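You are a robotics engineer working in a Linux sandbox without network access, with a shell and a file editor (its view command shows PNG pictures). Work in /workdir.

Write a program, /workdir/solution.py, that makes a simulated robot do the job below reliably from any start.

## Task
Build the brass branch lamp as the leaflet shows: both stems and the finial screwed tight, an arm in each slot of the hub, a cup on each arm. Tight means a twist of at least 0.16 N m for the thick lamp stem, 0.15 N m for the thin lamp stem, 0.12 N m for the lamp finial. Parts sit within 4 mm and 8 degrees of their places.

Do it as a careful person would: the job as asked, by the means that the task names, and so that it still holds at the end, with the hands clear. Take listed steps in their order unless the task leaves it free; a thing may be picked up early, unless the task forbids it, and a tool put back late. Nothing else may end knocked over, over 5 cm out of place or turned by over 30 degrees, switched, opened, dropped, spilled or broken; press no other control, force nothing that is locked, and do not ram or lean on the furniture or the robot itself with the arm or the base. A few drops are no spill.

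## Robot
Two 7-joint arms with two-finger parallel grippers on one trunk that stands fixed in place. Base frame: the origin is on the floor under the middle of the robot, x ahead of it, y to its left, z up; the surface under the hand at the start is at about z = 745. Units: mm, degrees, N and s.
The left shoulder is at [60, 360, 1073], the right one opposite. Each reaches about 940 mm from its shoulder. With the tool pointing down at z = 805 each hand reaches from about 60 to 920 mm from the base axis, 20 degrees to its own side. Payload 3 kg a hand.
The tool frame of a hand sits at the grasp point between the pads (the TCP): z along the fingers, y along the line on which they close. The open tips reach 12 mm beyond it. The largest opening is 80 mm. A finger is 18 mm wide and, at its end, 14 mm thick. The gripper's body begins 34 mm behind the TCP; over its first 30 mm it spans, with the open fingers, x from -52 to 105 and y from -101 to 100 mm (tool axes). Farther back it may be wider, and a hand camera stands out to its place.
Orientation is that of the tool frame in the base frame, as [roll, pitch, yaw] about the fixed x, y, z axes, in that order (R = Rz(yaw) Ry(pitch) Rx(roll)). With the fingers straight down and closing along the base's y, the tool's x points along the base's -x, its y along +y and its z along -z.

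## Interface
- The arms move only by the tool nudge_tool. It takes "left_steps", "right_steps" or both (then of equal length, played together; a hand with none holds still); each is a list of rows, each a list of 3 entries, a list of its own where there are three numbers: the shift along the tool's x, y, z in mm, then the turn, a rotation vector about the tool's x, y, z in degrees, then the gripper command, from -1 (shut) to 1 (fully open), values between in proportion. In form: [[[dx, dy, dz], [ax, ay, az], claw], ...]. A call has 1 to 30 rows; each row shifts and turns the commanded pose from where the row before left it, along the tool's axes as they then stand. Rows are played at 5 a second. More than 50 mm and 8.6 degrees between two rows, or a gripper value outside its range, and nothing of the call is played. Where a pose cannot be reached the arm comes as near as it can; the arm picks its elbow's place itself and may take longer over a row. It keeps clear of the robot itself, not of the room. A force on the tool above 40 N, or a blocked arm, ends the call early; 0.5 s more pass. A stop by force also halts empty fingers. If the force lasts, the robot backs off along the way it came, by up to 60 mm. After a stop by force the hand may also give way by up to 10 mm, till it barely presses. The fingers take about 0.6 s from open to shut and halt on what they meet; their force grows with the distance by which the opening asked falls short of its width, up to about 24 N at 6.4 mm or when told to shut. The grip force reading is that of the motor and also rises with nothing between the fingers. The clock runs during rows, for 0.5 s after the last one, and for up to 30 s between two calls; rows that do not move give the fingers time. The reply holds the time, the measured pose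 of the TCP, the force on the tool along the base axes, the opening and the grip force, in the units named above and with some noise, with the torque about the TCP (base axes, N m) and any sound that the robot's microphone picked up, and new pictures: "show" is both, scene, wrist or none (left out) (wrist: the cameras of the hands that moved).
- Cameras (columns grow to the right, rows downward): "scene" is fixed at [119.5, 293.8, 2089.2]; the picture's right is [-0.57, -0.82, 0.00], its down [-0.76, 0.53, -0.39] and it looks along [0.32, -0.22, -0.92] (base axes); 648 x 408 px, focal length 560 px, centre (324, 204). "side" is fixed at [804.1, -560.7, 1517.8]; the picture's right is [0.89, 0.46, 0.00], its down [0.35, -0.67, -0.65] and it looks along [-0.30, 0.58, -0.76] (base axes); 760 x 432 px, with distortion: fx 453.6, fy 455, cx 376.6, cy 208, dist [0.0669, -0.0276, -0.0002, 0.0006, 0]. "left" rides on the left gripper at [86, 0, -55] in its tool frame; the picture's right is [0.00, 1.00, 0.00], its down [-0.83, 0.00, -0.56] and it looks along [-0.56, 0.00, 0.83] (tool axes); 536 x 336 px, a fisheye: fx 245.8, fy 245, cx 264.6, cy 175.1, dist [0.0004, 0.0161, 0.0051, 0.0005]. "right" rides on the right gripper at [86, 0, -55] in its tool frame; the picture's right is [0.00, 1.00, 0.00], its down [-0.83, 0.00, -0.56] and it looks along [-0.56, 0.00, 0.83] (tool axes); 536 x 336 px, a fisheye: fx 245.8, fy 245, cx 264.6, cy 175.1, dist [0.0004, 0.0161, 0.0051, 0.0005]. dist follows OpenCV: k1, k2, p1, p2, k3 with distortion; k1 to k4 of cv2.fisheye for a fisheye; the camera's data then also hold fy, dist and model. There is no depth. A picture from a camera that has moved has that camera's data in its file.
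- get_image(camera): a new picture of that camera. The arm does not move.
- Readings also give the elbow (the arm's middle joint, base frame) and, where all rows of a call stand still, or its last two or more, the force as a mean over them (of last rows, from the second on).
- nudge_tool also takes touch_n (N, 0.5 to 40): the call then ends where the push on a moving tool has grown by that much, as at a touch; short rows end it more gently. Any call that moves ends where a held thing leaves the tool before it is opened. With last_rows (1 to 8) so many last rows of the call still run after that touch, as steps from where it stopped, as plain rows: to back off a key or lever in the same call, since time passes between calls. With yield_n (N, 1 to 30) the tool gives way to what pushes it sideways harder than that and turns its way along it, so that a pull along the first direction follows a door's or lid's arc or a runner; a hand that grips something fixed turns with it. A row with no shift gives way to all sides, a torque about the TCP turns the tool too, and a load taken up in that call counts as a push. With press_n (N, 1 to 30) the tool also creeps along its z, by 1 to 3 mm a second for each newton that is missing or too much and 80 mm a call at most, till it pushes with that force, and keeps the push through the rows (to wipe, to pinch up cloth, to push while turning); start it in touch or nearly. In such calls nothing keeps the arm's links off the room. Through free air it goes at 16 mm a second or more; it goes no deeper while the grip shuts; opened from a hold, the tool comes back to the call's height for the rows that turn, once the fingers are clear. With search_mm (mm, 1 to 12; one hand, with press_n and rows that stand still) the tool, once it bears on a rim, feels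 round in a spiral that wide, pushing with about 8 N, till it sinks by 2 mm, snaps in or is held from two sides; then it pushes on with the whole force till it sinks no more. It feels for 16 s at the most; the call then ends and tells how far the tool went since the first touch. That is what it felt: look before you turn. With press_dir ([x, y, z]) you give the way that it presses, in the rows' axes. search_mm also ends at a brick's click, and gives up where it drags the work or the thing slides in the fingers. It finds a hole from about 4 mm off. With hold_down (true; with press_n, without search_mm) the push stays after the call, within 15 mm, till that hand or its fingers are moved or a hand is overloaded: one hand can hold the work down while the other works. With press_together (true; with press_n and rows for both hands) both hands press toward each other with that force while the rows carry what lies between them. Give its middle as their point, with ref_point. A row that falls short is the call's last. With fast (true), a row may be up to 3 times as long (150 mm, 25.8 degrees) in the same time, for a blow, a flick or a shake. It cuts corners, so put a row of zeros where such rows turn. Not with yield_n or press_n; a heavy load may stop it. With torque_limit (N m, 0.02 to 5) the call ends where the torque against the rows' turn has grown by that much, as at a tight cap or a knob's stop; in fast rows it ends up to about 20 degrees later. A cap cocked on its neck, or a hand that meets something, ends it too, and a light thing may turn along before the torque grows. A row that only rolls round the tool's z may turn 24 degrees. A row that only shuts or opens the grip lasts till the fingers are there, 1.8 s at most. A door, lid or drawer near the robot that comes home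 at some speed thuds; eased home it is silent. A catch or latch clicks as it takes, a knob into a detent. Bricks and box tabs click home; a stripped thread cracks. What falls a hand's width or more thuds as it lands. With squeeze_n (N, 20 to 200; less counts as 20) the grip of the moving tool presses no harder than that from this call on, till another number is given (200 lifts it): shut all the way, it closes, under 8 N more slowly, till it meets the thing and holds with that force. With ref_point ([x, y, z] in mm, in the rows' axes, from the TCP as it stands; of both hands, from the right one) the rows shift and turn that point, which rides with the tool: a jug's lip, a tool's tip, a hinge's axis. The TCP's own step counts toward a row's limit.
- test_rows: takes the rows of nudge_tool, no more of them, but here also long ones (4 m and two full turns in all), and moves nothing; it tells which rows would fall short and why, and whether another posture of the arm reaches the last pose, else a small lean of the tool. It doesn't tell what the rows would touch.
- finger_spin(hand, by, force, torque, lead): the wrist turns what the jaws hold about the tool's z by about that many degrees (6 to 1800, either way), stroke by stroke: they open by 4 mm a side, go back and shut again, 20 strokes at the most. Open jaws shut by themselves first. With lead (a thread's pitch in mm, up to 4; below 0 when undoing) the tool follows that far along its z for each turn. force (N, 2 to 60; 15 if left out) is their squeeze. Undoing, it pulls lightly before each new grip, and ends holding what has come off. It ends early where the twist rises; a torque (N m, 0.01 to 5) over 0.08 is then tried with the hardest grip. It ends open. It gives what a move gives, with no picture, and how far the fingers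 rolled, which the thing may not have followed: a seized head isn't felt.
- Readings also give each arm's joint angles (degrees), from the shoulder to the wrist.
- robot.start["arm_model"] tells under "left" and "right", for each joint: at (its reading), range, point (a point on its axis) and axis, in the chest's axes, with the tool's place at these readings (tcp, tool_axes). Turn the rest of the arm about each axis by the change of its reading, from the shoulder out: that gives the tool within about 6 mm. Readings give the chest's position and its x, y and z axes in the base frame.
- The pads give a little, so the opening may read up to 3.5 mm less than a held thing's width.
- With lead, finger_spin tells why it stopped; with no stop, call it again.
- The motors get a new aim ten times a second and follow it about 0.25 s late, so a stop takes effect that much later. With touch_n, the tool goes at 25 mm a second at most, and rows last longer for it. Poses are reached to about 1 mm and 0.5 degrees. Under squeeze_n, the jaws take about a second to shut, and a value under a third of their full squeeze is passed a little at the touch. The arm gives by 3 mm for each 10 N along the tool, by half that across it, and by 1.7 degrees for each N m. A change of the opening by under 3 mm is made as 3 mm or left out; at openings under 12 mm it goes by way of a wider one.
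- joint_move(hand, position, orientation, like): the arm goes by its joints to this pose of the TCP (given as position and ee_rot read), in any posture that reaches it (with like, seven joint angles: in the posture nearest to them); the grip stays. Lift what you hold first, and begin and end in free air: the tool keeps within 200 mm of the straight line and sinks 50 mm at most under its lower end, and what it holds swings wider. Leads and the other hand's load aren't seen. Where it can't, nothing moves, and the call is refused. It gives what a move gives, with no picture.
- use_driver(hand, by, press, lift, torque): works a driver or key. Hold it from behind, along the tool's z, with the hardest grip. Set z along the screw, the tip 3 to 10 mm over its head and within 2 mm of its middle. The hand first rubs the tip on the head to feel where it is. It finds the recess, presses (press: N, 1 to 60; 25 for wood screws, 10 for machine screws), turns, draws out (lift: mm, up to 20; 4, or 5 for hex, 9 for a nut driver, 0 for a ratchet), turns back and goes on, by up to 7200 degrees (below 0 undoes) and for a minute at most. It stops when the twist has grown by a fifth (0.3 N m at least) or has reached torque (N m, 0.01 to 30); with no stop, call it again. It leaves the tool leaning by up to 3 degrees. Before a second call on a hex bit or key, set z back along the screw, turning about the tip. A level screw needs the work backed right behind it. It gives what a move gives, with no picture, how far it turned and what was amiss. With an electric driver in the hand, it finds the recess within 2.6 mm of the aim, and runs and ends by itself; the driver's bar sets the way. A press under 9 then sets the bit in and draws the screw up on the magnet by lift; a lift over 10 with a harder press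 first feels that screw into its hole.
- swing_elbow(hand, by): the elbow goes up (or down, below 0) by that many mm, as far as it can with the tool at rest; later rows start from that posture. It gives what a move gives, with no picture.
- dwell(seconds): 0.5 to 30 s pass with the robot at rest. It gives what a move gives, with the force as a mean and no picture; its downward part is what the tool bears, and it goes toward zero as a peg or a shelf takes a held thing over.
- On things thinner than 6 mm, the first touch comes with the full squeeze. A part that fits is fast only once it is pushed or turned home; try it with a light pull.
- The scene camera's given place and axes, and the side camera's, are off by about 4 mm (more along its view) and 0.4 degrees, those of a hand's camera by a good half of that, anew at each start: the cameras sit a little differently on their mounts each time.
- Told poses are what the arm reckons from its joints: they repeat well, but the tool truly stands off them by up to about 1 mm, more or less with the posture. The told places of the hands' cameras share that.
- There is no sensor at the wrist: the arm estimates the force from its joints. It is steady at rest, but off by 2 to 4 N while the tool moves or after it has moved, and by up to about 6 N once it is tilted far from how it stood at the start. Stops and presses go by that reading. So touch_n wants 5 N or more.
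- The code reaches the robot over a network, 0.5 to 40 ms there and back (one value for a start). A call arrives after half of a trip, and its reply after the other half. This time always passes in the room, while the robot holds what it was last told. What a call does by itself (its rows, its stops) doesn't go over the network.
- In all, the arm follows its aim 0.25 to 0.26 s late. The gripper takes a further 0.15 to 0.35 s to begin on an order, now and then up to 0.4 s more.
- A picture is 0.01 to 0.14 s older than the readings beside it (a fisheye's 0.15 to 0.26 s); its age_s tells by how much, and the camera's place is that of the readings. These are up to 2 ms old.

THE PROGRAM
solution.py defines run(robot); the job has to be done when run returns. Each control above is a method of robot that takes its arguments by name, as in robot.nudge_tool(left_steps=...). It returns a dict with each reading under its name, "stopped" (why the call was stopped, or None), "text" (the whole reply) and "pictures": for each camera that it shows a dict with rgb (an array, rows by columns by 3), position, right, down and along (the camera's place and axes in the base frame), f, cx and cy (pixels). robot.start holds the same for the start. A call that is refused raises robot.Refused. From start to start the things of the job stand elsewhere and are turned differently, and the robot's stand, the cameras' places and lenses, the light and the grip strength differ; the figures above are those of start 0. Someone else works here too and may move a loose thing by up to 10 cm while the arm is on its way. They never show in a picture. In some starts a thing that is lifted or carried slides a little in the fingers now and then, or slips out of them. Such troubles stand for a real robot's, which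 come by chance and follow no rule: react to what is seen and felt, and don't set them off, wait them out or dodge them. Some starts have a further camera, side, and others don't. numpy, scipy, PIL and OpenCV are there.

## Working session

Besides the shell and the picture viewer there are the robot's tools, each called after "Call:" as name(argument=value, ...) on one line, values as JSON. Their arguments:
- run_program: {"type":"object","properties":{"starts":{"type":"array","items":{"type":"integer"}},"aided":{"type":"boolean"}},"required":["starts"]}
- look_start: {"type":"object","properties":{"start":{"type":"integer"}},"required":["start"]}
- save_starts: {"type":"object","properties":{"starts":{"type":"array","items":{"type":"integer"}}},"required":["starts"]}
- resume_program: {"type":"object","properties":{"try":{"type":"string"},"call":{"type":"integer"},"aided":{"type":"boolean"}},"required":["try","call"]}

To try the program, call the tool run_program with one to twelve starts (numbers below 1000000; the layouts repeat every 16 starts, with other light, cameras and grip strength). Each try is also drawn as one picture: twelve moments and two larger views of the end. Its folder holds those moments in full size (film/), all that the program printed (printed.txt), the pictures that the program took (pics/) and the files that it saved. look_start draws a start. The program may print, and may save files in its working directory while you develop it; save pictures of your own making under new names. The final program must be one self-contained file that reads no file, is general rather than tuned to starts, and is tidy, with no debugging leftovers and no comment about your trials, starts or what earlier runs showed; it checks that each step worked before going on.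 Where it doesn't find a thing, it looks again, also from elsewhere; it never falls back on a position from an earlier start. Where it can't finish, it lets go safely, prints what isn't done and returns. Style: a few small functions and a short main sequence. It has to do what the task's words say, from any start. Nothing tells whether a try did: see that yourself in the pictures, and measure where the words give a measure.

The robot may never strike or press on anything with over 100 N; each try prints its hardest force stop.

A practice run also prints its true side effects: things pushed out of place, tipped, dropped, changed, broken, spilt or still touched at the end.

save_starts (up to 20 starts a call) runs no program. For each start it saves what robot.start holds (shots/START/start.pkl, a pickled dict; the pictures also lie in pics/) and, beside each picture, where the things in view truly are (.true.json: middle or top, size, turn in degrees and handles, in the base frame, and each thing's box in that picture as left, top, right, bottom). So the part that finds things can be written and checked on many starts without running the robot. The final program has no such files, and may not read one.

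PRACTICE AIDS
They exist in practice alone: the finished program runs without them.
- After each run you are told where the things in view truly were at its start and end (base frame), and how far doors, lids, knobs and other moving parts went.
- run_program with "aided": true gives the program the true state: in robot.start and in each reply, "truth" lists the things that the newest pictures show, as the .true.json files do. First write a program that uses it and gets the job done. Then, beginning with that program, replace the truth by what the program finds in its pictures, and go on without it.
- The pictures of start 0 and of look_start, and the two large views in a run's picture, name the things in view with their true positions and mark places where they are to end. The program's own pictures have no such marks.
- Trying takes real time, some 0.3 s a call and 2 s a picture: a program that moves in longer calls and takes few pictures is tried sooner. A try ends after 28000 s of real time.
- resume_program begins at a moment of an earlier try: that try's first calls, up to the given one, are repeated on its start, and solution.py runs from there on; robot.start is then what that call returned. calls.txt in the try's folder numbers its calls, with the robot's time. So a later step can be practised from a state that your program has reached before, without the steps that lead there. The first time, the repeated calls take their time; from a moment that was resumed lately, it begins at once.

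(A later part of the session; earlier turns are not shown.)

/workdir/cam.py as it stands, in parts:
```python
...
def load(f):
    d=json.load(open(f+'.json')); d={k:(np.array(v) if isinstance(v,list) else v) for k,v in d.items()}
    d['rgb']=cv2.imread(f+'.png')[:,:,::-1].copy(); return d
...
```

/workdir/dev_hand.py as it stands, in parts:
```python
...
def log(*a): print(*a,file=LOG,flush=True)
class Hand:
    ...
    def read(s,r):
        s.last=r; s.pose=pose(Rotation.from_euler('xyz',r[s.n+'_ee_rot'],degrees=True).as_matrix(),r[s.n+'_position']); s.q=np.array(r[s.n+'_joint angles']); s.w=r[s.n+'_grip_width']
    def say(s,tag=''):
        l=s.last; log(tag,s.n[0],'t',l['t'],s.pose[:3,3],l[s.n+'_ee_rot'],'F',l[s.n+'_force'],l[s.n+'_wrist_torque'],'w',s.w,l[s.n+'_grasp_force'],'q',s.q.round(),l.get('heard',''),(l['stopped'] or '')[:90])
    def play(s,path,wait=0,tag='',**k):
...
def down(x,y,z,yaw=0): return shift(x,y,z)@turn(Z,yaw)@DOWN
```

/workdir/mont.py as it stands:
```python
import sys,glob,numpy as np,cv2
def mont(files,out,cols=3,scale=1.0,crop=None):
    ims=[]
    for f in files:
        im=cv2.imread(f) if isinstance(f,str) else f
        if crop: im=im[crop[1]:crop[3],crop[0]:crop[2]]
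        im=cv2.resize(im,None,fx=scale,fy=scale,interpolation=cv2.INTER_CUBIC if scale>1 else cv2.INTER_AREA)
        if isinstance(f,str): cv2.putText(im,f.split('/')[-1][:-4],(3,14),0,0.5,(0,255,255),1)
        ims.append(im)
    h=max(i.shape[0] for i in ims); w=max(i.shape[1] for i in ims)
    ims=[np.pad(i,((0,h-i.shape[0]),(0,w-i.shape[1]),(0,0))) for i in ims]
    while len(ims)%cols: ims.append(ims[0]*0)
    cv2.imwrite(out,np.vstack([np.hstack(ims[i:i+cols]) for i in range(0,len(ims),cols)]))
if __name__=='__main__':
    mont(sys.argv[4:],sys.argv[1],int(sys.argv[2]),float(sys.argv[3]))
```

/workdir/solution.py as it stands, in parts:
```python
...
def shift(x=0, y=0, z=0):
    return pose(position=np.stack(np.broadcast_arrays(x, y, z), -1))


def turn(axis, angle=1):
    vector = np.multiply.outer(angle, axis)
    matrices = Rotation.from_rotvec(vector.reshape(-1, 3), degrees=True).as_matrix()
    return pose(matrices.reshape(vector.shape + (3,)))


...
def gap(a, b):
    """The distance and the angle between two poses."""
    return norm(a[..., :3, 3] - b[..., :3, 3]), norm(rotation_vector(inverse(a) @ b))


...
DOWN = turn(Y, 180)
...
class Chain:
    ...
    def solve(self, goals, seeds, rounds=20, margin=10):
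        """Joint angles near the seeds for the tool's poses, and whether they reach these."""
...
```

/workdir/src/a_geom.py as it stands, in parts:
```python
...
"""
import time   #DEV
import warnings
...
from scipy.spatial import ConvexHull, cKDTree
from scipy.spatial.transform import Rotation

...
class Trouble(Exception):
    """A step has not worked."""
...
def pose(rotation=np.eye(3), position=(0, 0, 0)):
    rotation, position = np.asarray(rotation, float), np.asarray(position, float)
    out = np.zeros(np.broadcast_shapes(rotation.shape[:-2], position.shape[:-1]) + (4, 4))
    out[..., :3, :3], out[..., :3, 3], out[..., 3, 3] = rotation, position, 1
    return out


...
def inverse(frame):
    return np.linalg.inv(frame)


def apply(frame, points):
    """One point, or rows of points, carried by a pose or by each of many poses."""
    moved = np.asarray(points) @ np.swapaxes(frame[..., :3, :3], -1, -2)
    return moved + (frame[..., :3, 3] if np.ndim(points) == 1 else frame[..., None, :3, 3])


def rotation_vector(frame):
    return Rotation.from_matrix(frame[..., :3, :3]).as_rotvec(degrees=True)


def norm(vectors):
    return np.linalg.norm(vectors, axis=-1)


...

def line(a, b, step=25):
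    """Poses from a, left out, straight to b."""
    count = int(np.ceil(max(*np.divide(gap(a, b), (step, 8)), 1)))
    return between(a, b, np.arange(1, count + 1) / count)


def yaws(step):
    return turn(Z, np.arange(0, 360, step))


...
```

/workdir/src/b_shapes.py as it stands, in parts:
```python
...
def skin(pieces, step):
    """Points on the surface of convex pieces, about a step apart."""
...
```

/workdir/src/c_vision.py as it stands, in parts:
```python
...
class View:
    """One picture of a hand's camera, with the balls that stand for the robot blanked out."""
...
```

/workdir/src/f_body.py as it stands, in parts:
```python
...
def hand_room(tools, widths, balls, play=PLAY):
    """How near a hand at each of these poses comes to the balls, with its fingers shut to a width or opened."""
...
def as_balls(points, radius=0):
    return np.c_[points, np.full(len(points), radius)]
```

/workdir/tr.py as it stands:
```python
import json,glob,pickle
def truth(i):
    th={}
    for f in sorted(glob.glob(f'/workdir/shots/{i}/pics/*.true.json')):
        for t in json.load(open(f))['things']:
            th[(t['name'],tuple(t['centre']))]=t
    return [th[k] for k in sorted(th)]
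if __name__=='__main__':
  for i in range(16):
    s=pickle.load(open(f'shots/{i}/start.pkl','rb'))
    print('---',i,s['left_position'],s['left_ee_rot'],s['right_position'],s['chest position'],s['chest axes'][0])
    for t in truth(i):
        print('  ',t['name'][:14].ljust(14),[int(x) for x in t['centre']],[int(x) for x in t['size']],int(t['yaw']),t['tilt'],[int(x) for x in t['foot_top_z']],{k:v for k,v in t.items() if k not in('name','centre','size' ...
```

```bash
cd /workdir && python3 -c "
import pickle,numpy as np
s=pickle.load(open('shots/0/start.pkl','rb'))
for k,v in s.items():
    if k=='pictures':
        for n,p in v.items(): print(n,{a:(b if a!='rgb' else b.shape) for a,b in p.items()})
    else: print(k,str(v)[:1500])
"; sed -n 1,14p runs/013_start11/printed.txt | cut -c1-200; tail -70 runs/013_start11/solution.py | cut -c1-200
```

```text
stopped None
text t: 0.0
left_position: [526.8, 140.5, 1000.2]
left_ee_rot: [-180.0, 0.0, 180.0]
left_force: [0.0, 0.0, 0.0]
left_wrist_torque: [0.0, 0.0, 0.0]
left_grip_width: 80.0
left_grasp_force: 0.0
left_joint angles: [20.1, -0.5, 5.1, 130.3, 0.0, 50.2, 25.1]
left_elbow: [132.0, 326.1, 1390.0]
right_position: [526.2, -237.1, 997.2]
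right_ee_rot: [180.0, -0.1, 180.0]
right_force: [0.0, 0.0, 0.0]
right_wrist_torque: [0.0, 0.0, 0.0]
right_grip_width: 80.0
right_grasp_force: 0.1
right_joint angles: [9.4, -5.6, 5.3, 136.8, 0.7, 48.8, 14.2]
right_elbow: [109.1, -344.0, 1396.0]
chest position: [-0.1, 0.0, 1073.0]
chest axes: [[1.0, -0.0002, 0.0], [0.0002, 1.0, 0.0], [0.0, 0.0, 1.0]]
t 0.0
left_position [526.8, 140.5, 1000.2]
left_ee_rot [-180.0, 0.0, 180.0]
left_force [0.0, 0.0, 0.0]
left_wrist_torque [0.0, 0.0, 0.0]
left_grip_width 80.0
left_grasp_force 0.0
left_joint angles [20.1, -0.5, 5.1, 130.3, 0.0, 50.2, 25.1]
left_elbow [132.0, 326.1, 1390.0]
right_position [526.2, -237.1, 997.2]
right_ee_rot [180.0, -0.1, 180.0]
right_force [0.0, 0.0, 0.0]
right_wrist_torque [0.0, 0.0, 0.0]
right_grip_width 80.0
right_grasp_force 0.1
right_joint angles [9.4, -5.6, 5.3, 136.8, 0.7, 48.8, 14.2]
right_elbow [109.1, -344.0, 1396.0]
chest position [-0.1, 0.0, 1073.0]
chest axes [[1.0, -0.0002, 0.0], [0.0002, 1.0, 0.0], [0.0, 0.0, 1.0]]
scene {'position': array([ 119.5,  293.8, 2089.2]), 'right': array([-0.5706, -0.8212,  0.    ]), 'down': array([-0.7562,  0.5255, -0.3899]), 'along': array([ 0.3202, -0.2225, -0.9209]), 'f': 560.5, 'cx': 324.0, 'cy': 204.0, 'age_s': 0.046, 'rgb': (408, 648, 3)}
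right {'position': array([ 440.7, -235.9, 1051.4]), 'right': array([-8.e-04,  1.e+00, -6.e-04]), 'down': array([0.8283, 0.001 , 0.5603]), 'along': array([ 5.603e-01, -1.000e-04, -8.283e-01]), 'f': 245.8, 'cx': 264.6, 'cy': 175.1, 'fy': 245.0, 'dist': array([0.0004, 0.0161, 0.0051, 0.0005]), 'model': 'fisheye', 'age_s': 0.195, 'rgb': (336, 536, 3)}
left {'position': array([ 441.3,  140. , 1054.9]), 'right': array([ 3.e-04,  1.e+00, -5.e-04]), 'down': array([ 0.8278, -0.    ,  0.5611]), 'along': array([ 5.611e-01, -6.000e-04, -8.278e-01]), 'f': 245.8, 'cx': 264.6, 'cy': 175.1, 'fy': 245.0, 'dist': array([0.0004, 0.0161, 0.0051, 0.0005]), 'model': 'fisheye', 'age_s': 0.229, 'rgb': (336, 536, 3)}
side {'position': array([ 804.1, -560.7, 1517.8]), 'right': array([0.8896, 0.4567, 0.    ]), 'down': array([ 0.346 , -0.6739, -0.6527]), 'along': array([-0.2981,  0.5807, -0.7576]), 'f': 453.6, 'cx': 376.6, 'cy': 208.0, 'fy': 455.0, 'dist': array([ 0.0669, -0.0276, -0.0002,  0.0006,  0.    ]), 'model': 'radial', 'age_s': 0.032, 'rgb': (432, 760, 3)}
arm_model {'left': {'at': [20.1, -0.45, 5.07, 130.27, 0.04, 50.17, 25.13], 'range': [[-164.0, 164.0], [-99.0, 99.0], [-164.0, 164.0], [6.0, 174.0], [-164.0, 164.0], [-33.0, 179.0], [-209.0, 119.0]], 'point': [[60.0, 360.0, 0.0], [60.0, 360.0, 0.0], [57.6, 360.9, 316.0], [132.3, 325.8, 316.6], [447.1, 178.0, 134.1], [447.1, 178.0, 134.1], [526.8, 140.6, 27.1]], 'axis': [[0.0, 0.0, -1.0], [0.3436, 0.9391, 0.0], [0.0074, -0.0027, -1.0], [0.4253, 0.9051, 0.0007], [-0.6953, 0.3262, 0.6404], [0.4248, 0.9053, 0.0001], [-0.0001, -0.0001, 1.0]], 'slides': [False, False, False, False, False, False, False], 'tcp': [526.8, 140.6, -72.9], 'tool_axes': [[-1.0, 0.0002, -0.0001], [0.0002, 1.0, 0.0001], [0.0001, 0.0001, -1.0]]}, 'right': {'at': [9.4, -5.61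, 5.34, 136.83, 0.7, 48.83, 14.21], 'range': [[-164.0, 164.0], [-99.0, 99.0], [-164.0, 164.0], [6.0, 174.0], [-164.0, 164.0], [-33.0, 179.0], [-209.0, 119.0]], 'point': [[60.0, -360.0, 0.0], [60.0, -360.0, 0.0], [29.5, -365.0, 314.5], [108.9, -344.1, 322.5], [441.2, -258.6, 131.4], [441.2, -258.6, 131.4], [526.4, -237.0, 24.3]], 'axis': [[0.0, 0.0, 1.0], [-0.1633, 0.9866, 0.0], [-0.0965, -0.016, 0.9952], [-0.254, 0.9672, -0.0091], [0.7288, 0.1852, -0.6592], [-0.2462, 0.9692, 0.0001], [-0.0012, -0.0002, -1.0]], 'slides': [False, False, False, False, False, False, False], 'tcp': [526.3, -237.0, -75.7], 'tool_axes': [[-1.0, -0.0007, 0.0012], [-0.0007, 1.0, -0.0002], [-0.0012, -0.0002, -1.0]]}}

np.set_printoptions(precision=1,suppress=True,linewidth=170)
warnings.simplefilter('ignore')
LOG=open('log.txt','w')
def log(*a): print(*a,file=LOG,flush=True)
class Hand:
    def __init__(s,robot,name):
        s.r=robot; s.n=name
        import pickle
        st=robot.start if 'arm_model' in robot.start else pickle.loads(MODEL)
        s.chain=Chain(st,name); s.read(robot.start); s.aim=s.pose; s.g=s.w/40-1 if robot.start[name+'_grasp_force']<5 else -1
    def read(s,r):
        s.last=r; s.pose=pose(Rotation.from_euler('xyz',r[s.n+'_ee_rot'],degrees=True).as_matrix(),r[s.n+'_position']); s.q=np.array(r[s.n+'_joint angles']); s.w=r[s.n+'_grip_width']
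    def say(s,tag=''):
        l=s.last; log(tag,s.n[0],'t',l['t'],s.pose[:3,3],l[s.n+'_ee_rot'],'F',l[s.n+'_force'],l[s.n+'_wrist_torque'],'w',s.w,l[s.n+'_grasp_force'],'q',s.q.round(),l.get('heard',''),(l['stopped'] or ''
    def play(s,path,wait=0,tag='',**k):
        rows=[]
        for T in path:
            d=inverse(s.aim)@T; rows.append([d[:3,3].tolist(),rotation_vector(d).tolist(),s.g]); s.aim=T
        rows+=[[[0,0,0],[0,0,0],s.g]]*wait
        k.setdefault('show','none')
        for i in range(0,len(rows),30):
            s.read(s.r.nudge_tool(**{s.n+'_steps':rows[i:i+30]},**k))
            if s.last['stopped']: s.aim=s.pose; break
        if 'press_n' in k: s.aim=s.pose
        g=gap(s.pose,s.aim)
        s.say(tag+(' SHORT %.0f %.0f'%g if g[0]>2 or g[1]>2 else ''))
        if g[0]>10: s.aim=s.pose
    def go(s,T,step=45,angle=8,**k): s.play(line(s.aim,T,step,angle),**k)
    def up(s,d,**k): s.go(shift(z=d)@s.aim,**k)
    def ik(s,T):
        q,ok=s.chain.solve(T[None],s.q)
        if not ok[0]: q,ok=s.chain.solve(T[None],s.chain.at)
        if not ok[0]: log('NO IK',T[:3,3],q)
        return q[0]
    def travel(s,T,fast=False,**k):
        q=s.ik(T); k3=3 if fast else 1
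        fine=s.chain.forward(np.linspace(s.q,q,30))[0]; d,a=gap(fine[:-1],fine[1:]); n=int(np.ceil(max(d.max()/44,a.max()/7.6)*29/k3))
        path=s.chain.forward(np.linspace(s.q,q,n+1)[1:])[0]; path[-1]=T
        s.play(path,tag='travel%d'%n,**(dict(fast=True) if fast else {}),**k); log('    planned',q.round())
    def grip(s,w,**k): s.g=w/40-1; s.play([],wait=1,tag='grip',**k)
    def twist(s,deg,lead=0,**k):
        n=int(np.ceil(abs(deg)/22)); f=np.arange(1,n+1)/n
        s.play(s.aim@turn(Z,deg*f)@shift(z=lead*deg*f/360),tag='twist',**k)
    def pic(s,cam=None): return s.r.get_image(camera=cam or s.n)
def tru(r,names=('foot','stem','hub','dish','finial')):
    log('   T',[(t['name'].replace('lamp ','').replace('slotted ','')[:5],[int(x) for x in t['centre']],int(t['yaw']),t['tilt']) for t in r.get('truth',[]) if any(n in t['name'] for n in names) and (t
def down(x,y,z,yaw=0): return shift(x,y,z)@turn(Z,yaw)@DOWN
def screw(R,L,n,w):
    for i in range(n):
        if i or abs(R.q[6]+195)>5:
            R.grip(w); R.twist(-195-R.q[6]); R.grip(0)
        R.twist(290,lead=1.5); tru(L.pic())
    R.grip(w)
def run(robot):
    L=Hand(robot,'left'); R=Hand(robot,'right')
    ax=(691,29)
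    L.travel(shift(691,260,930)@turn(Z,-90)@DOWN@turn(Y,-45)@shift(-86,0,55))
    R.travel(down(571,-101,900,30)); R.grip(50); R.go(down(571,-101,813,30),step=25); R.grip(0); R.up(60)
    R.travel(down(*ax,873,215)); R.go(down(*ax,840,215),step=4,touch_n=5)
    R.twist(290,lead=1.5); tru(L.pic()); screw(R,L,3,46)
    R.up(70); R.g=1; R.travel(down(718,-152,900,0)); R.go(down(718,-152,768,0),step=25); R.grip(0); R.up(150)
    R.travel(down(*ax,905,0),wait=1); L.pic(); R.pic()
    R.go(down(*ax,860,0),step=4,touch_n=5); tru(L.pic())
    R.grip(80); R.up(70); tru(L.pic())
    R.g=0; R.travel(down(631,-161,920,30)); R.go(down(631,-161,821,30),step=25); R.grip(0); R.up(150)
    R.travel(down(*ax,960,215),wait=1); L.pic(); R.pic()
    R.go(down(*ax,935,215),step=2,touch_n=5); tru(L.pic())
    R.grip(36); tru(L.pic()); R.play([],wait=4); tru(L.pic()); R.grip(0)
    R.twist(290,lead=1.5); tru(L.pic()); screw(R,L,3,36)
```

```bash
cd /workdir && cat > exp.py <<'EOF'
def jm(h,T,seed=None):
    q,ok=h.chain.solve(T[None],h.chain.at if seed is None else seed); t0=h.last['t']; q0=h.q
    try:
        h.read(h.r.joint_move(hand=h.n,position=T[:3,3].tolist(),orientation=Rotation.from_matrix(T[:3,:3]).as_euler('xyz',degrees=True).tolist(),like=q[0].tolist())); h.aim=h.pose
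        h.say('jm dt %.1f'%(h.last['t']-t0)); log('     planned',q[0].round(),ok,'dq',(q[0]-q0).round(),'gap',np.round(gap(T,h.pose),1)); log('     ',h.last['text'].split('\n')[0][:300])
    except h.r.Refused as e: log('refused',e,q)
def run(robot):
    L=Hand(robot,'left'); R=Hand(robot,'right')
    jm(L,down(340,470,1100,180)); R.last=L.last
    log(L.last['text'])
    jm(R,down(571,-101,900,30))
    jm(R,down(571,-101,930,30))
    jm(R,down(691,28,900,215))
    jm(R,down(691,28,900,105))
    jm(R,shift(560,0,950)@turn(Z,-90)@DOWN@turn(Y,90))
    jm(R,shift(560,0,950)@turn(Z,90)@DOWN@turn(Y,-90))
    jm(R,down(500,-300,850,0))
    for i in range(5):
        R.read(robot.dwell(seconds=1)); R.say('dwell')
    log(R.last['text'])
    for i in range(3):
        R.play([],wait=4)
    log(R.last['text'])
EOF
cat src/*.py dev_hand.py exp.py | sed 's/def line(a, b, step=25):/def line(a, b, step=25, angle=8):/' > solution.py; python3 -c "import solution"
```

```text
(no output)
```

Call:
run_program(starts=[11])

```text
start 11: the program ran to its end; ended at 41 s after 16 calls; force stops 0; side effects: none; picture: runs/016_start11/film.png
truly, at the start (base frame, mm): slotted lamp hub middle [718.0, -152.0, 764.0], turned -67.0 degrees; lamp arm middle [513.0, 274.0, 756.0], turned 84.0 degrees; lamp arm middle [540.0, 214.0, 767.0], turned -133.0 degrees; lamp arm middle [518.0, 143.0, 756.0], turned -4.0 degrees; lamp arm middle [716.0, 227.0, 776.0], turned -90.0 degrees; lamp arm middle [771.0, 227.0, 776.0], turned -90.0 degrees; wick cup middle [523.0, -169.0, 766.0], turned 80.0 degrees; wick cup middle [654.0, -304.0, 766.0], turned -161.0 degrees; wick cup middle [762.0, -234.0, 766.0], turned -127.0 degrees; wick cup middle [567.0, -323.0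, 766.0], turned 65.0 degrees; wick cup middle [752.0, -315.0, 766.0], turned 125.0 degrees; top dish middle [596.0, 366.0, 765.0], turned -111.0 degrees; thick lamp stem middle [571.0, -101.0, 798.0], turned -90.0 degrees; thin lamp stem middle [631.0, -161.0, 800.0], turned -90.0 degrees; lamp finial middle [612.0, -92.0, 765.0], turned 39.0 degrees; lamp foot middle [691.0, 29.0, 773.0], turned -90.0 degrees
truly, at the end (base frame, mm): slotted lamp hub middle [718.0, -152.0, 764.0], turned -67.0 degrees; lamp arm middle [513.0, 274.0, 756.0], turned 84.0 degrees; lamp arm middle [540.0, 214.0, 767.0], turned -133.0 degrees; lamp arm middle [518.0, 143.0, 756.0], turned -4.0 degrees; lamp arm middle [716.0, 227.0, 776.0], turned -90.0 degrees; lamp arm middle [771.0, 227.0, 776.0], turned -90.0 degrees; wick cup middle [523.0, -169.0, 766.0], turned 80.0 degrees; wick cup middle [654.0, -304.0, 766.0], turned -161.0 degrees; wick cup middle [762.0, -234.0, 766.0], turned -127.0 degrees; wick cup middle [567.0, -323.0, 766.0], turned 65.0 degrees; wick cup middle [752.0, -315.0, 766.0], turned 125.0 degrees; top dish middle [596.0, 366.0, 765.0], turned -111.0 degrees; thick lamp stem middle [571.0, -101.0, 798.0], turned -90.0 degrees; thin lamp stem middle [631.0, -161.0, 800.0], turned -90.0 degrees; lamp finial middle [612.0, -92.0, 765.0], turned 39.0 degrees; lamp foot middle [691.0, 29.0, 773.0], turned -90.0 degrees
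```

```bash
cd /workdir && cut -c1-250 runs/016_start11/log.txt | grep -v -E "^(left|right)_|^chest"
```

```text
jm dt 5.8 l t 5.8 [ 340.   470.2 1100.3] [180.0, 0.0, -0.1] F [3.8, -0.6, 1.8] [0.13, 0.4, -0.05] w 80.0 0.2 q [  -7.  -49.  -12.  155.  -10.   73. -192.]  
     planned [  -9.  -48.  -10.  155.   -8.   73. -194.] [ True] dq [ -28.  -61.  -16.   42.   -7.   19. -219.] gap [0.4 0.1]
      t: 5.8
t: 5.8
jm dt 2.2 r t 8.0 [ 570.8 -100.3  899.5] [179.9, -0.1, -150.0] F [-1.4, 0.0, 1.2] [-0.18, -0.18, 0.23] w 80.0 0.0 q [ 24.  18.   3. 122.  -1.  40.  -2.]  
     planned [ 26.  18.   1. 122.  -0.  40.  -3.] [ True] dq [ 26.  44.  -3. -27.  -2. -18.  -6.] gap [0.9 0.1]
      t: 8.0
jm dt 0.8 r t 8.8 [ 571.3 -101.2  929.5] [179.8, -0.1, -150.1] F [-0.6, 2.1, -1.5] [-0.55, 0.0, 0.06] w 80.0 0.1 q [ 24.  15.   3. 122.  -1.  44.  -2.]  
     planned [ 26.  15.   1. 122.  -0.  44.  -3.] [ True] dq [ 2. -3. -3. -1.  1.  4. -1.] gap [0.6 0.2]
      t: 8.8
jm dt 4.9 r t 13.7 [691.   28.6 900.6] [-179.9, -0.1, 35.0] F [-0.5, 2.4, 0.1] [-0.35, -0.05, -0.03] w 80.0 0.2 q [  29.   45.    4.   76.   -3.   58. -182.]  
     planned [  31.   45.    1.   76.   -1.   59. -183.] [ True] dq [   7.   30.   -2.  -45.   -0.   15. -180.] gap [0.8 0.1]
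      t: 13.7
jm dt 3.3 r t 17.0 [691.2  28.  899.9] [-180.0, 0.2, -75.1] F [-1.5, 1.6, -0.6] [-0.22, -0.32, -0.2] w 80.0 0.1 q [ 30.  45.   2.  76.  -1.  58. -73.]  
     planned [ 31.  45.   1.  76.  -1.  59. -73.] [ True] dq [  2.  -0.  -3.   0.   2.   0. 109.] gap [0.2 0.2]
      t: 17.0
jm dt 3.2 r t 20.2 [560.8   0.1 950.2] [-64.6, -89.9, -25.5] F [-3.2, -0.8, -2.0] [-0.1, -0.23, -0.49] w 80.0 0.1 q [ 18.  27.   1. 122. 106.  80.  29.]  
     planned [ 18.  27.   1. 123. 106.  81.  29.] [ True] dq [-13. -18.  -1.  46. 107.  22. 102.] gap [0.8 0.1]
      t: 20.2
jm dt 4.7 r t 24.9 [560.5   0.4 949.9] [49.4, 90.0, 139.4] F [-3.2, -1.5, -0.4] [-0.15, -0.28, -0.38] w 80.0 0.0 q [ 129.  -88. -100.  128.   28.   16. -124.]  
     planned [ 128.  -89. -100.  128.   26.   16. -123.] [False] dq [ 111. -116. -101.    6.  -79.  -65. -152.] gap [0.6 0. ]
      t: 24.9
jm dt 4.3 r t 29.2 [ 499.4 -300.5  850.2] [179.8, -0.1, -179.9] F [0.1, 1.1, 1.2] [-0.23, 0.05, 0.07] w 80.0 0.1 q [  9.   8.  -1. 148.   1.  24.   7.]  
     planned [  7.   8.   0. 148.  -0.  24.   8.] [ True] dq [-121.   96.  101.   20.  -28.    8.  132.] gap [0.8 0.2]
      t: 29.2
dwell r t 30.7 [ 499.5 -300.2  849.9] [179.8, 0.0, -179.9] F [-0.2, 1.6, 1.1] [-0.32, 0.08, 0.13] w 80.0 0.1 q [  9.   8.  -1. 148.   1.  24.   7.]  
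dwell r t 32.2 [ 499.5 -300.2  849.9] [179.8, 0.0, -179.9] F [-0.2, 1.6, 1.1] [-0.31, 0.04, 0.13] w 80.0 0.0 q [  9.   8.  -1. 148.   1.  24.   7.]  
dwell r t 33.7 [ 499.5 -300.2  849.9] [179.8, 0.0, -179.9] F [-0.2, 1.6, 1.1] [-0.33, 0.07, 0.13] w 80.0 0.0 q [  9.   8.  -1. 148.   1.  24.   7.]  
dwell r t 35.2 [ 499.5 -300.2  849.9] [179.8, 0.0, -179.9] F [-0.2, 1.6, 1.2] [-0.3, 0.05, 0.13] w 80.0 0.1 q [  9.   8.  -1. 148.   1.  24.   7.]  
dwell r t 36.8 [ 499.5 -300.2  849.9] [179.8, 0.0, -179.9] F [-0.1, 1.6, 1.2] [-0.31, 0.05, 0.13] w 80.0 0.0 q [  9.   8.  -1. 148.   1.  24.   7.]  
t: 36.8
 r t 38.1 [ 499.5 -300.2  849.9] [179.8, 0.0, -179.9] F [-0.1, 1.6, 1.1] [-0.32, 0.06, 0.12] w 80.0 0.0 q [  9.   8.  -1. 148.   1.  24.   7.]  
 r t 39.4 [ 499.5 -300.2  849.9] [179.8, 0.0, -179.9] F [-0.2, 1.6, 1.1] [-0.33, 0.04, 0.13] w 80.0 0.0 q [  9.   8.  -1. 148.   1.  24.   7.]  
 r t 40.7 [ 499.5 -300.2  849.9] [179.8, 0.0, -179.9] F [-0.2, 1.6, 1.2] [-0.34, 0.05, 0.12] w 80.0 0.1 q [  9.   8.  -1. 148.   1.  24.   7.]  
t: 40.7
right joints allow a turn about the tool's z of: [110.0, -260.0]
```

```bash
cd /workdir
cat > src/e_kin.py <<'EOF'


# ---------------------------------------------------------------- arms

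class Chain:
    """The kinematics of one arm."""

    def __init__(self, start, name):
        model = start["arm_model"][name]
        chest = pose(np.transpose(start["chest axes"]), start["chest position"])
        axes = np.array(model["axis"]) @ chest[:3, :3].T
        self.axes = axes / norm(axes)[:, None]
        self.points = apply(chest, model["point"])
        self.cross = np.cross(np.eye(3), self.axes[:, None])
        self.at = np.array(model["at"])
        self.tool = chest @ pose(Rotation.from_matrix(np.transpose(model["tool_axes"])).as_matrix(), model["tcp"])
        self.spin = np.sign(self.axes[6] @ self.tool[:3, 2])   # the last joint's way for a clockwise roll
        self.low, self.high = np.transpose(model["range"]) + [[6], [-6]]
        self.low[[3, 5]] = 36, 4   # short of a stretched elbow and a straight wrist

    def forward(self, joints):
        """The tool's poses, and the points and axes of the joints, for rows of joint angles."""
        angle = np.radians(joints - self.at)[..., None, None]
        turns = np.eye(3) + np.sin(angle) * self.cross + (1 - np.cos(angle)) * (self.cross @ self.cross)
        moves = pose(turns, self.points - (turns @ self.points[..., None])[..., 0])
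        for i in range(1, 7):
            moves[:, i] = moves[:, i - 1] @ moves[:, i]
        points = apply(moves, self.points[:, None])[:, :, 0]
        return moves[:, 6] @ self.tool, points, (moves[..., :3, :3] @ self.axes[..., None])[..., 0]

    def solve(self, goals, seeds, rounds=8):
        """Joint angles near the seeds for the tool's poses, and how awkward they are: endlessly if out of reach."""
        joints, free = np.array(np.broadcast_to(seeds, (len(goals), 7)), float), [0, 1, 3, 4, 5]
        for _ in range(rounds):
            tool, points, axes = self.forward(joints)
            error = np.hstack([(goals - tool)[:, :3, 3] / 300, (goals - tool)[:, :3, 2]])
            slope = np.dstack([np.cross(axes, tool[:, None, :3, 3] - points) / 300, np.cross(axes, tool[:, None, :3, 2])])
            slope = slope[:, free]
            step = np.linalg.solve(slope @ np.swapaxes(slope, 1, 2) + 2e-3 * np.eye(5), slope @ error[..., None])[..., 0]
            step = np.degrees(step) / np.maximum(1, np.abs(step).max(1, keepdims=True) / 0.7)
            joints[:, free] = np.clip(joints[:, free] + step, self.low[free], self.high[free])
        roll, middle = inverse(tool) @ goals, (self.low[6] + self.high[6]) / 2
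        joints[:, 6] += self.spin * np.degrees(np.arctan2(roll[:, 1, 0], roll[:, 0, 0]))
        joints[:, 6] = middle + (joints[:, 6] - middle + 180) % 360 - 180
        spare = np.minimum(joints - self.low, self.high - joints)
        awkward = (np.clip(2 - spare / 12, 0, None) ** 2).sum(1) + np.abs(joints[:, 2]) / 60
        return joints, np.where((norm(error) < 0.004) & (spare[:, 6] > 0), awkward, np.inf)

    def reach(self, goals):
        """Like solve, with the elbow upright or, where that is awkward, swung to either side."""
        joints, awkward = self.solve(goals, [0, 20, 0, 110, 0, 60, 0], 11)
        for swing in (-30, 30):
            bad = np.flatnonzero(awkward > 0.6)
            other, cost = self.solve(goals[bad], [-swing / 2, 20, swing, 110, 0, 60, 0], 11)
            better = cost < awkward[bad]
            joints[bad[better]], awkward[bad[better]] = other[better], cost[better]
        return joints, awkward

    def links(self, joints):
        """For each row of joint angles, the balls that cover the arm down to its wrist."""
        tool, points, axes = self.forward(joints)
        shoulder, elbow, wrist = points[:, 0], points[:, 3], points[:, 5]
        balls = [(shoulder + share * (elbow - shoulder), 85) for share in (0.4, 0.7, 1)]
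        balls += [(elbow + share * (wrist - elbow), 65) for share in (0.2, 0.4, 0.6, 0.8, 1)]
        balls += [(elbow + share * (wrist - elbow) + 70 * axes[:, 5], 55) for share in (0.7, 0.85, 1)]
        balls += [(apply(tool, -207 * Z), 65)]
        return np.stack([as_balls(*ball) for ball in balls], 1)
EOF
cat > t3.py <<'EOF'
from dev import *
st=pickle.load(open('shots/0/start.pkl','rb'))
C={n:Chain(st,n) for n in('left','right')}
# lamp column as obstacle
col=[];z=BOARD
pts=[apply(shift(z=z),FOOT.cloud)]
for s in COLUMN:
    z+=s.seat; pts.append(apply(shift(z=z),s.cloud))
    if s is HUB: zh=z
for k in range(1,5): pts.append(apply(shift(z=zh)@IN_SLOTS[k],ARM.cloud))
balls=as_balls(np.vstack(pts))
G=ARM.grasps[ARM.seating]
for up in (0,12,25):
    print(up,hand_room(shift(z=zh+up)@IN_SLOTS[0]@G,4.2,balls))
print('own',hand_room(G,60,as_balls(ARM.cloud)))
for foot in [(691,-21),(691,29),(691,79),(691,129),(651,-21),(651,129),(591,29)]:
    print(foot)
    for n,c in C.items():
        for gi in (0,2,4):
            T=shift(*foot,zh+12)@yaws(12)@IN_SLOTS[0]@G[gi]
            t=time.time(); q,a=c.reach(T); t=time.time()-t
            print('  ',n[0],gi,''.join('#' if np.isinf(x) else str(min(int(x),9)) for x in np.roll(a,15)),'%.3f'%t)
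        T=(shift(*foot,zh+38+12)@yaws(12)@shift(90))[:,None]@turn(Z,np.array([140,160,180,200,220]))@CUP.grasps[0]
        q,a=c.reach(T.reshape(-1,4,4)); a=a.reshape(30,-1).min(1)
        print('  ',n[0],'c',''.join('#' if np.isinf(x) else str(min(int(x),9)) for x in np.roll(a,15)), c.reach(shift(*foot,np.array([846,982]))@DOWN)[0][:,3])
EOF
python3 t3.py
```

```text
0 [ 4.2   6.07  8.66 10.39 12.97]
12 [ 1.28  4.21  7.55 12.24 18.77]
25 [13.5  16.08 18.92 18.78 18.9 ]
own [6.88 5.3  4.07 3.   1.46]
(691, -21)
   l 0 0000013###########400000000000 0.007
   l 2 0000024############00000000110 0.007
   l 4 211123#############20000000221 0.007
   l c 000000001########0000000000000 [77.92 74.07]
   r 0 0000000000000###########200000 0.007
   r 2 002100000000############310000 0.008
   r 4 223200000000#############32212 0.007
   r c 0000000000000001###31000000000 [85.16 81.67]
(691, 29)
   l 0 0000002###########000000000010 0.007
   l 2 0000013###########300000000120 0.006
   l 4 321223#############00000000232 0.006
   l c 000000000001332100000000000000 [86.42 82.98]
   r 0 000000000000############310000 0.006
   r 2 001100000000############520000 0.007
   r 4 112200000004#############32111 0.007
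   r c 00000000000001########20000000 [76.31 72.36]
(691, 79)
   l 0 0000002##########1000000000010 0.008
   l 2 0000013###########000000000131 0.008
   l 4 332234#############00000000133 0.007
   l c 000000000000000000000000000000 [93.13 89.9 ]
   r 0 000000000001#############20000 0.006
   r 2 00010000000##############40000 0.007
   r 4 00121000000###############1100 0.007
   r c 0000000000003###########200000 [64.45 59.39]
(691, 129)
   l 0 00000014##5#####20000000000011 0.007
   l 2 0000013###########000000000122 0.007
   l 4 46333##############00000000135 0.007
   l c 000000000000000000000000000000 [98.46 95.36]
   r 0 00000000000###############2000 0.006
   r 2 00010000000###############4000 0.006
   r 4 00021000001################000 0.008
   r c 00000000000###############1000 [44.61 36.  ]
(651, -21)
   l 0 0000013##########0000000000100 0.006
   l 2 000012############000000001210 0.006
   l 4 32223#############300000001332 0.009
   l c 000000000000100000000000000000 [89.38 86.05]
   r 0 001100000000001#########310000 0.006
   r 2 01221000000001###########21000 0.008
   r 4 6442000000000#############3333 0.007
   r c 000000000000000000000000000000 [95.82 92.66]
(651, 129)
   l 0 0000012###31000000000000000121 0.006
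   l 2 1000124###33###200000000000132 0.006
   l 4 #################100000000013# 0.007
   l c 000000000000000000000000000000 [108.19 105.23]
   r 0 000000000000#############50000 0.006
   r 2 000100000000##############1000 0.007
   r 4 110210000003##############2100 0.007
   r c 0000000000001############00000 [65.25 60.29]
(591, 29)
   l 0 000012###310000000000000001221 0.006
   l 2 000124###312220000000000001331 0.007
   l 4 ################000000000013## 0.007
   l c 000000000000000000000000000000 [110.35 107.4 ]
   r 0 001210000000000013#423###21000 0.009
   r 2 001310000000000##########42100 0.008
   r 4 ###41000000000##############44 0.007
   r c 000000000000000000000000000000 [102.13  99.09]
```

```bash
cd /workdir && cat > src/f_body.py <<'EOF'


# ---------------------------------------------------------------- the room that a hand takes

BODY = np.array([[(-30, 30), (-102, 102), (-150, -34)],     # palm
                 [(-52, 0), (-18, 18), (-85, -45)],         # plug
                 [(65, 105), (-22, 22), (-78, -34)],        # camera
                 [(0, 85), (-12, 12), (-105, -60)],         # its bracket
                 [(-45, 45), (-45, 45), (-262, -90)]])      # wrist
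FINGER = np.array([[(-9, 9), (0, 15), (-7, 12)], [(-10, 10), (6, 27), (-34, -7)]])
BODY_SKIN, FINGER_SKIN = skin([box(*b) for b in BODY], 13), skin([box(*b) for b in FINGER], 3.5)
BODY_CORNERS, FINGER_CORNERS = (np.vstack([box(*b) for b in boxes]) for boxes in (BODY, FINGER))
PLAY = 8   # how far each finger opens beyond what it is to take


def as_balls(points, radius=0):
    return np.concatenate([points, np.full(points.shape[:-1] + (1,), radius)], -1)


def finger_points(width, points=FINGER_SKIN):
    one = points + width / 2 * Y
    return np.vstack([one, one * [1, -1, 1]])


def hand_balls(tool, *widths):
    """Balls that cover a hand with its fingers at these openings."""
    fingers = np.vstack([finger_points(width) for width in widths])
    return np.vstack([as_balls(apply(tool, BODY_SKIN)), as_balls(apply(tool, fingers))])


def hand_room(tools, widths, balls, play=PLAY):
    """How near a hand at each of these poses comes to the balls, with its fingers shut to a width or opened."""
    local = inverse(tools)[:, :3].astype(np.float32) @ np.c_[balls[:, :3], np.ones(len(balls))].T.astype(np.float32)
    x, y, z = local[:, 0], np.abs(local[:, 1]), local[:, 2]
    beside = y - np.float32(np.reshape(widths, (-1, 1)) / 2)
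    beside -= np.clip(beside - 10, 0, play)
    room = np.full(x.shape, 99 + balls[:, 3], np.float32)
    for boxes, offsets in ((BODY, (x, y, z)), (FINGER, (x, beside, z))):
        for limits in boxes.tolist():
            outside = [np.maximum(low - along, along - high) for along, (low, high) in zip(offsets, limits)]
            np.minimum(room, np.maximum(np.maximum(*outside[:2]), outside[2]), out=room)
    return (room - np.float32(balls[:, 3])).min(1, initial=99)


def ball_room(rows, balls):
    """How near each row of balls comes to the other balls."""
    gaps = (cdist(rows.reshape(-1, 4)[:, :3], balls[:, :3]) - balls[:, 3]).min(1, initial=999)
    return (gaps.reshape(rows.shape[:2]) - rows[..., 3]).min(1)
EOF
cat > src/g_hand.py <<'EOF'


# ---------------------------------------------------------------- parts and hands

class Part:
    """A part, at an offset from what carries it: another part, a hand or nothing."""

    def __init__(self, shape, offset, carrier=None):
        self.shape, self.offset, self.carrier = shape, offset, carrier

    @property
    def pose(self):
        return self.carrier.pose @ self.offset if self.carrier else self.offset

    def put(self, place, carrier=None):
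        self.offset, self.carrier = inverse(carrier.pose) @ place if carrier else place, carrier

    @property
    def cloud(self):
        return apply(self.pose, self.shape.cloud)


class Hand:
    """One arm with its gripper and its camera."""

    def __init__(self, robot, name):
        self.robot, self.name, self.chain = robot, name, Chain(robot.start, name)
        self.camera_error, self.opening = np.eye(4), 80
        self.part = self.hold = None   # what it holds, and by which of that shape's grasps
        self.read(robot.start)
        self.aim = self.pose

    def read(self, reply):
        position, angles, self.joints, self.width, self.force, self.torque = (
            np.array(reply[f"{self.name}_{key}"])
            for key in ("position", "ee_rot", "joint angles", "grip_width", "force", "wrist_torque"))
        self.pose = pose(Rotation.from_euler("xyz", angles, degrees=True).as_matrix(), position)
        log_reply(self, reply)   #DEV
        return reply

    def play(self, path=(), still=0, **options):
        """Leads the tool through poses; tells whether nothing stopped it."""
        poses = np.array([self.aim, *path])
        steps = [*(inverse(poses[:-1]) @ poses[1:]), *[np.eye(4)] * still]
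        rows = [[step[:3, 3].round(4).tolist(), rotation_vector(step).round(4).tolist(), float(self.opening / 40 - 1)]
                for step in steps]
        for first in range(0, len(rows), 30):
            reply = self.robot.nudge_tool(**{self.name + "_steps": rows[first:first + 30]}, show="none", **options)
            if self.read(reply)["stopped"]:
                break
        free = not reply["stopped"] and gap(self.pose, poses[-1])[0] < 8
        self.aim = poses[-1] if free and "press_n" not in options else self.pose
        return free

    def move(self, goal, step=25):
        if not self.play(line(self.aim, goal, step)):
            raise Trouble(f"the {self.name} hand was stopped on its way")

    def feel(self, goal, step=5, force=6):
        """Goes straight to a pose till something is in the way; returns how far short of it the tool stays."""
        for _ in range(5):
            before = gap(self.pose, goal)[0]
            if self.play(line(self.aim, goal, step), touch_n=force) or not 2.5 < gap(self.pose, goal)[0] < before - 1.5:
                break
        return gap(self.pose, goal)[0]

    def swing(self, goal, joints):
        """Goes to a pose by the joints."""
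        angles = Rotation.from_matrix(goal[:3, :3]).as_euler("xyz", degrees=True)
        try:
            reply = self.robot.joint_move(hand=self.name, position=goal[:3, 3].tolist(), orientation=angles.tolist(),
                                          like=joints.tolist())
        except self.robot.Refused as refusal:
            raise Trouble(f"the {self.name} arm refused a move: {refusal}")
        self.read(reply)
        self.aim = self.pose
        if reply["stopped"] or gap(self.pose, goal)[0] > 8:
            raise Trouble(f"the {self.name} arm was stopped on its way")

    def grip(self, opening, **options):
        self.opening = min(opening, 80)
        self.play(still=1, **options)

    def look(self):
        time.sleep(0.3)   # a picture is that old
        reply = self.read(self.robot.get_image(camera=self.name))
        masks = [hand_balls(hand.pose, hand.width) for hand in (self, self.other)]
        for balls in masks:
            balls[:, 3] = np.where(np.arange(len(balls)) < len(BODY_SKIN), 9, 3)
        return View(reply["pictures"][self.name], self, np.vstack(masks))

    @property
    def grasp(self):
        """The tool's pose on the part that it holds."""
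        return inverse(self.part.offset)

    def balls(self, joints=None):
        """The whole arm as an obstacle: as it stands, or at these joint angles."""
        tool = self.pose if joints is None else self.chain.forward(joints[None])[0][0]
        links = self.chain.links((self.joints if joints is None else joints)[None])[0]
        return np.vstack([links[:-1], hand_balls(tool, self.width)])

    @property
    def parked(self):
        """Its joint angles when it is out of the way."""
        return np.array([-8, -30, 0, 140, 0, 70, self.joints[6]])
EOF
sed -i 's/^import time   #DEV/import time/; s/^from scipy.spatial.transform import Rotation/from scipy.spatial.distance import cdist\nfrom scipy.spatial.transform import Rotation/' src/a_geom.py
cat > t3.py <<'EOF'
from dev import *
st=pickle.load(open('shots/0/start.pkl','rb'))
C={n:Chain(st,n) for n in('left','right')}
for n,c in C.items():
    for q in ([-8,-30,0,140,0,70,0],[-8,-20,0,140,0,60,0],[0,-15,0,135,0,60,0]):
        T,p,a=c.forward(np.array([q],float)); print(n,T[0,:3,3],T[0,:3,2],p[0,3])
print(len(BODY_SKIN),len(FINGER_SKIN),{s.name:len(s.cloud) for s in KIT})
T=shift(*np.random.uniform([400,-200,800],[700,200,1000],(3000,3)).T)@turn(Z,np.random.uniform(0,360,3000))@DOWN@turn(Y,np.random.uniform(-90,90,3000))
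t=time.time();q,a=C['left'].reach(T);print(time.time()-t,np.isfinite(a).mean())
EOF
python3 t3.py
```

```text
left [ 446.67  414.24 1127.09] [-0. -0. -1.] [ -25.76  347.97 1387.86]
left [ 487.01  419.91 1070.6 ] [-0. -0. -1.] [  29.68  355.75 1398.11]
left [ 519.65  359.89 1072.03] [-0. -0. -1.] [  57.84  360.01 1399.54]
right [ 446.56 -414.42 1127.11] [ 0. -0. -1.] [ -25.89 -347.92 1387.89]
right [ 486.9  -420.1  1070.61] [ 0.  0. -1.] [  29.56 -355.73 1398.14]
right [ 519.56 -360.08 1072.04] [ 0.  0. -1.] [  57.71 -359.99 1399.57]
1104 363 {'foot': 3426, 'dish': 840, 'hub': 794, 'thick stem': 913, 'cup': 414, 'thin stem': 572, 'arm': 371, 'finial': 310}
0.18056869506835938 0.725
```

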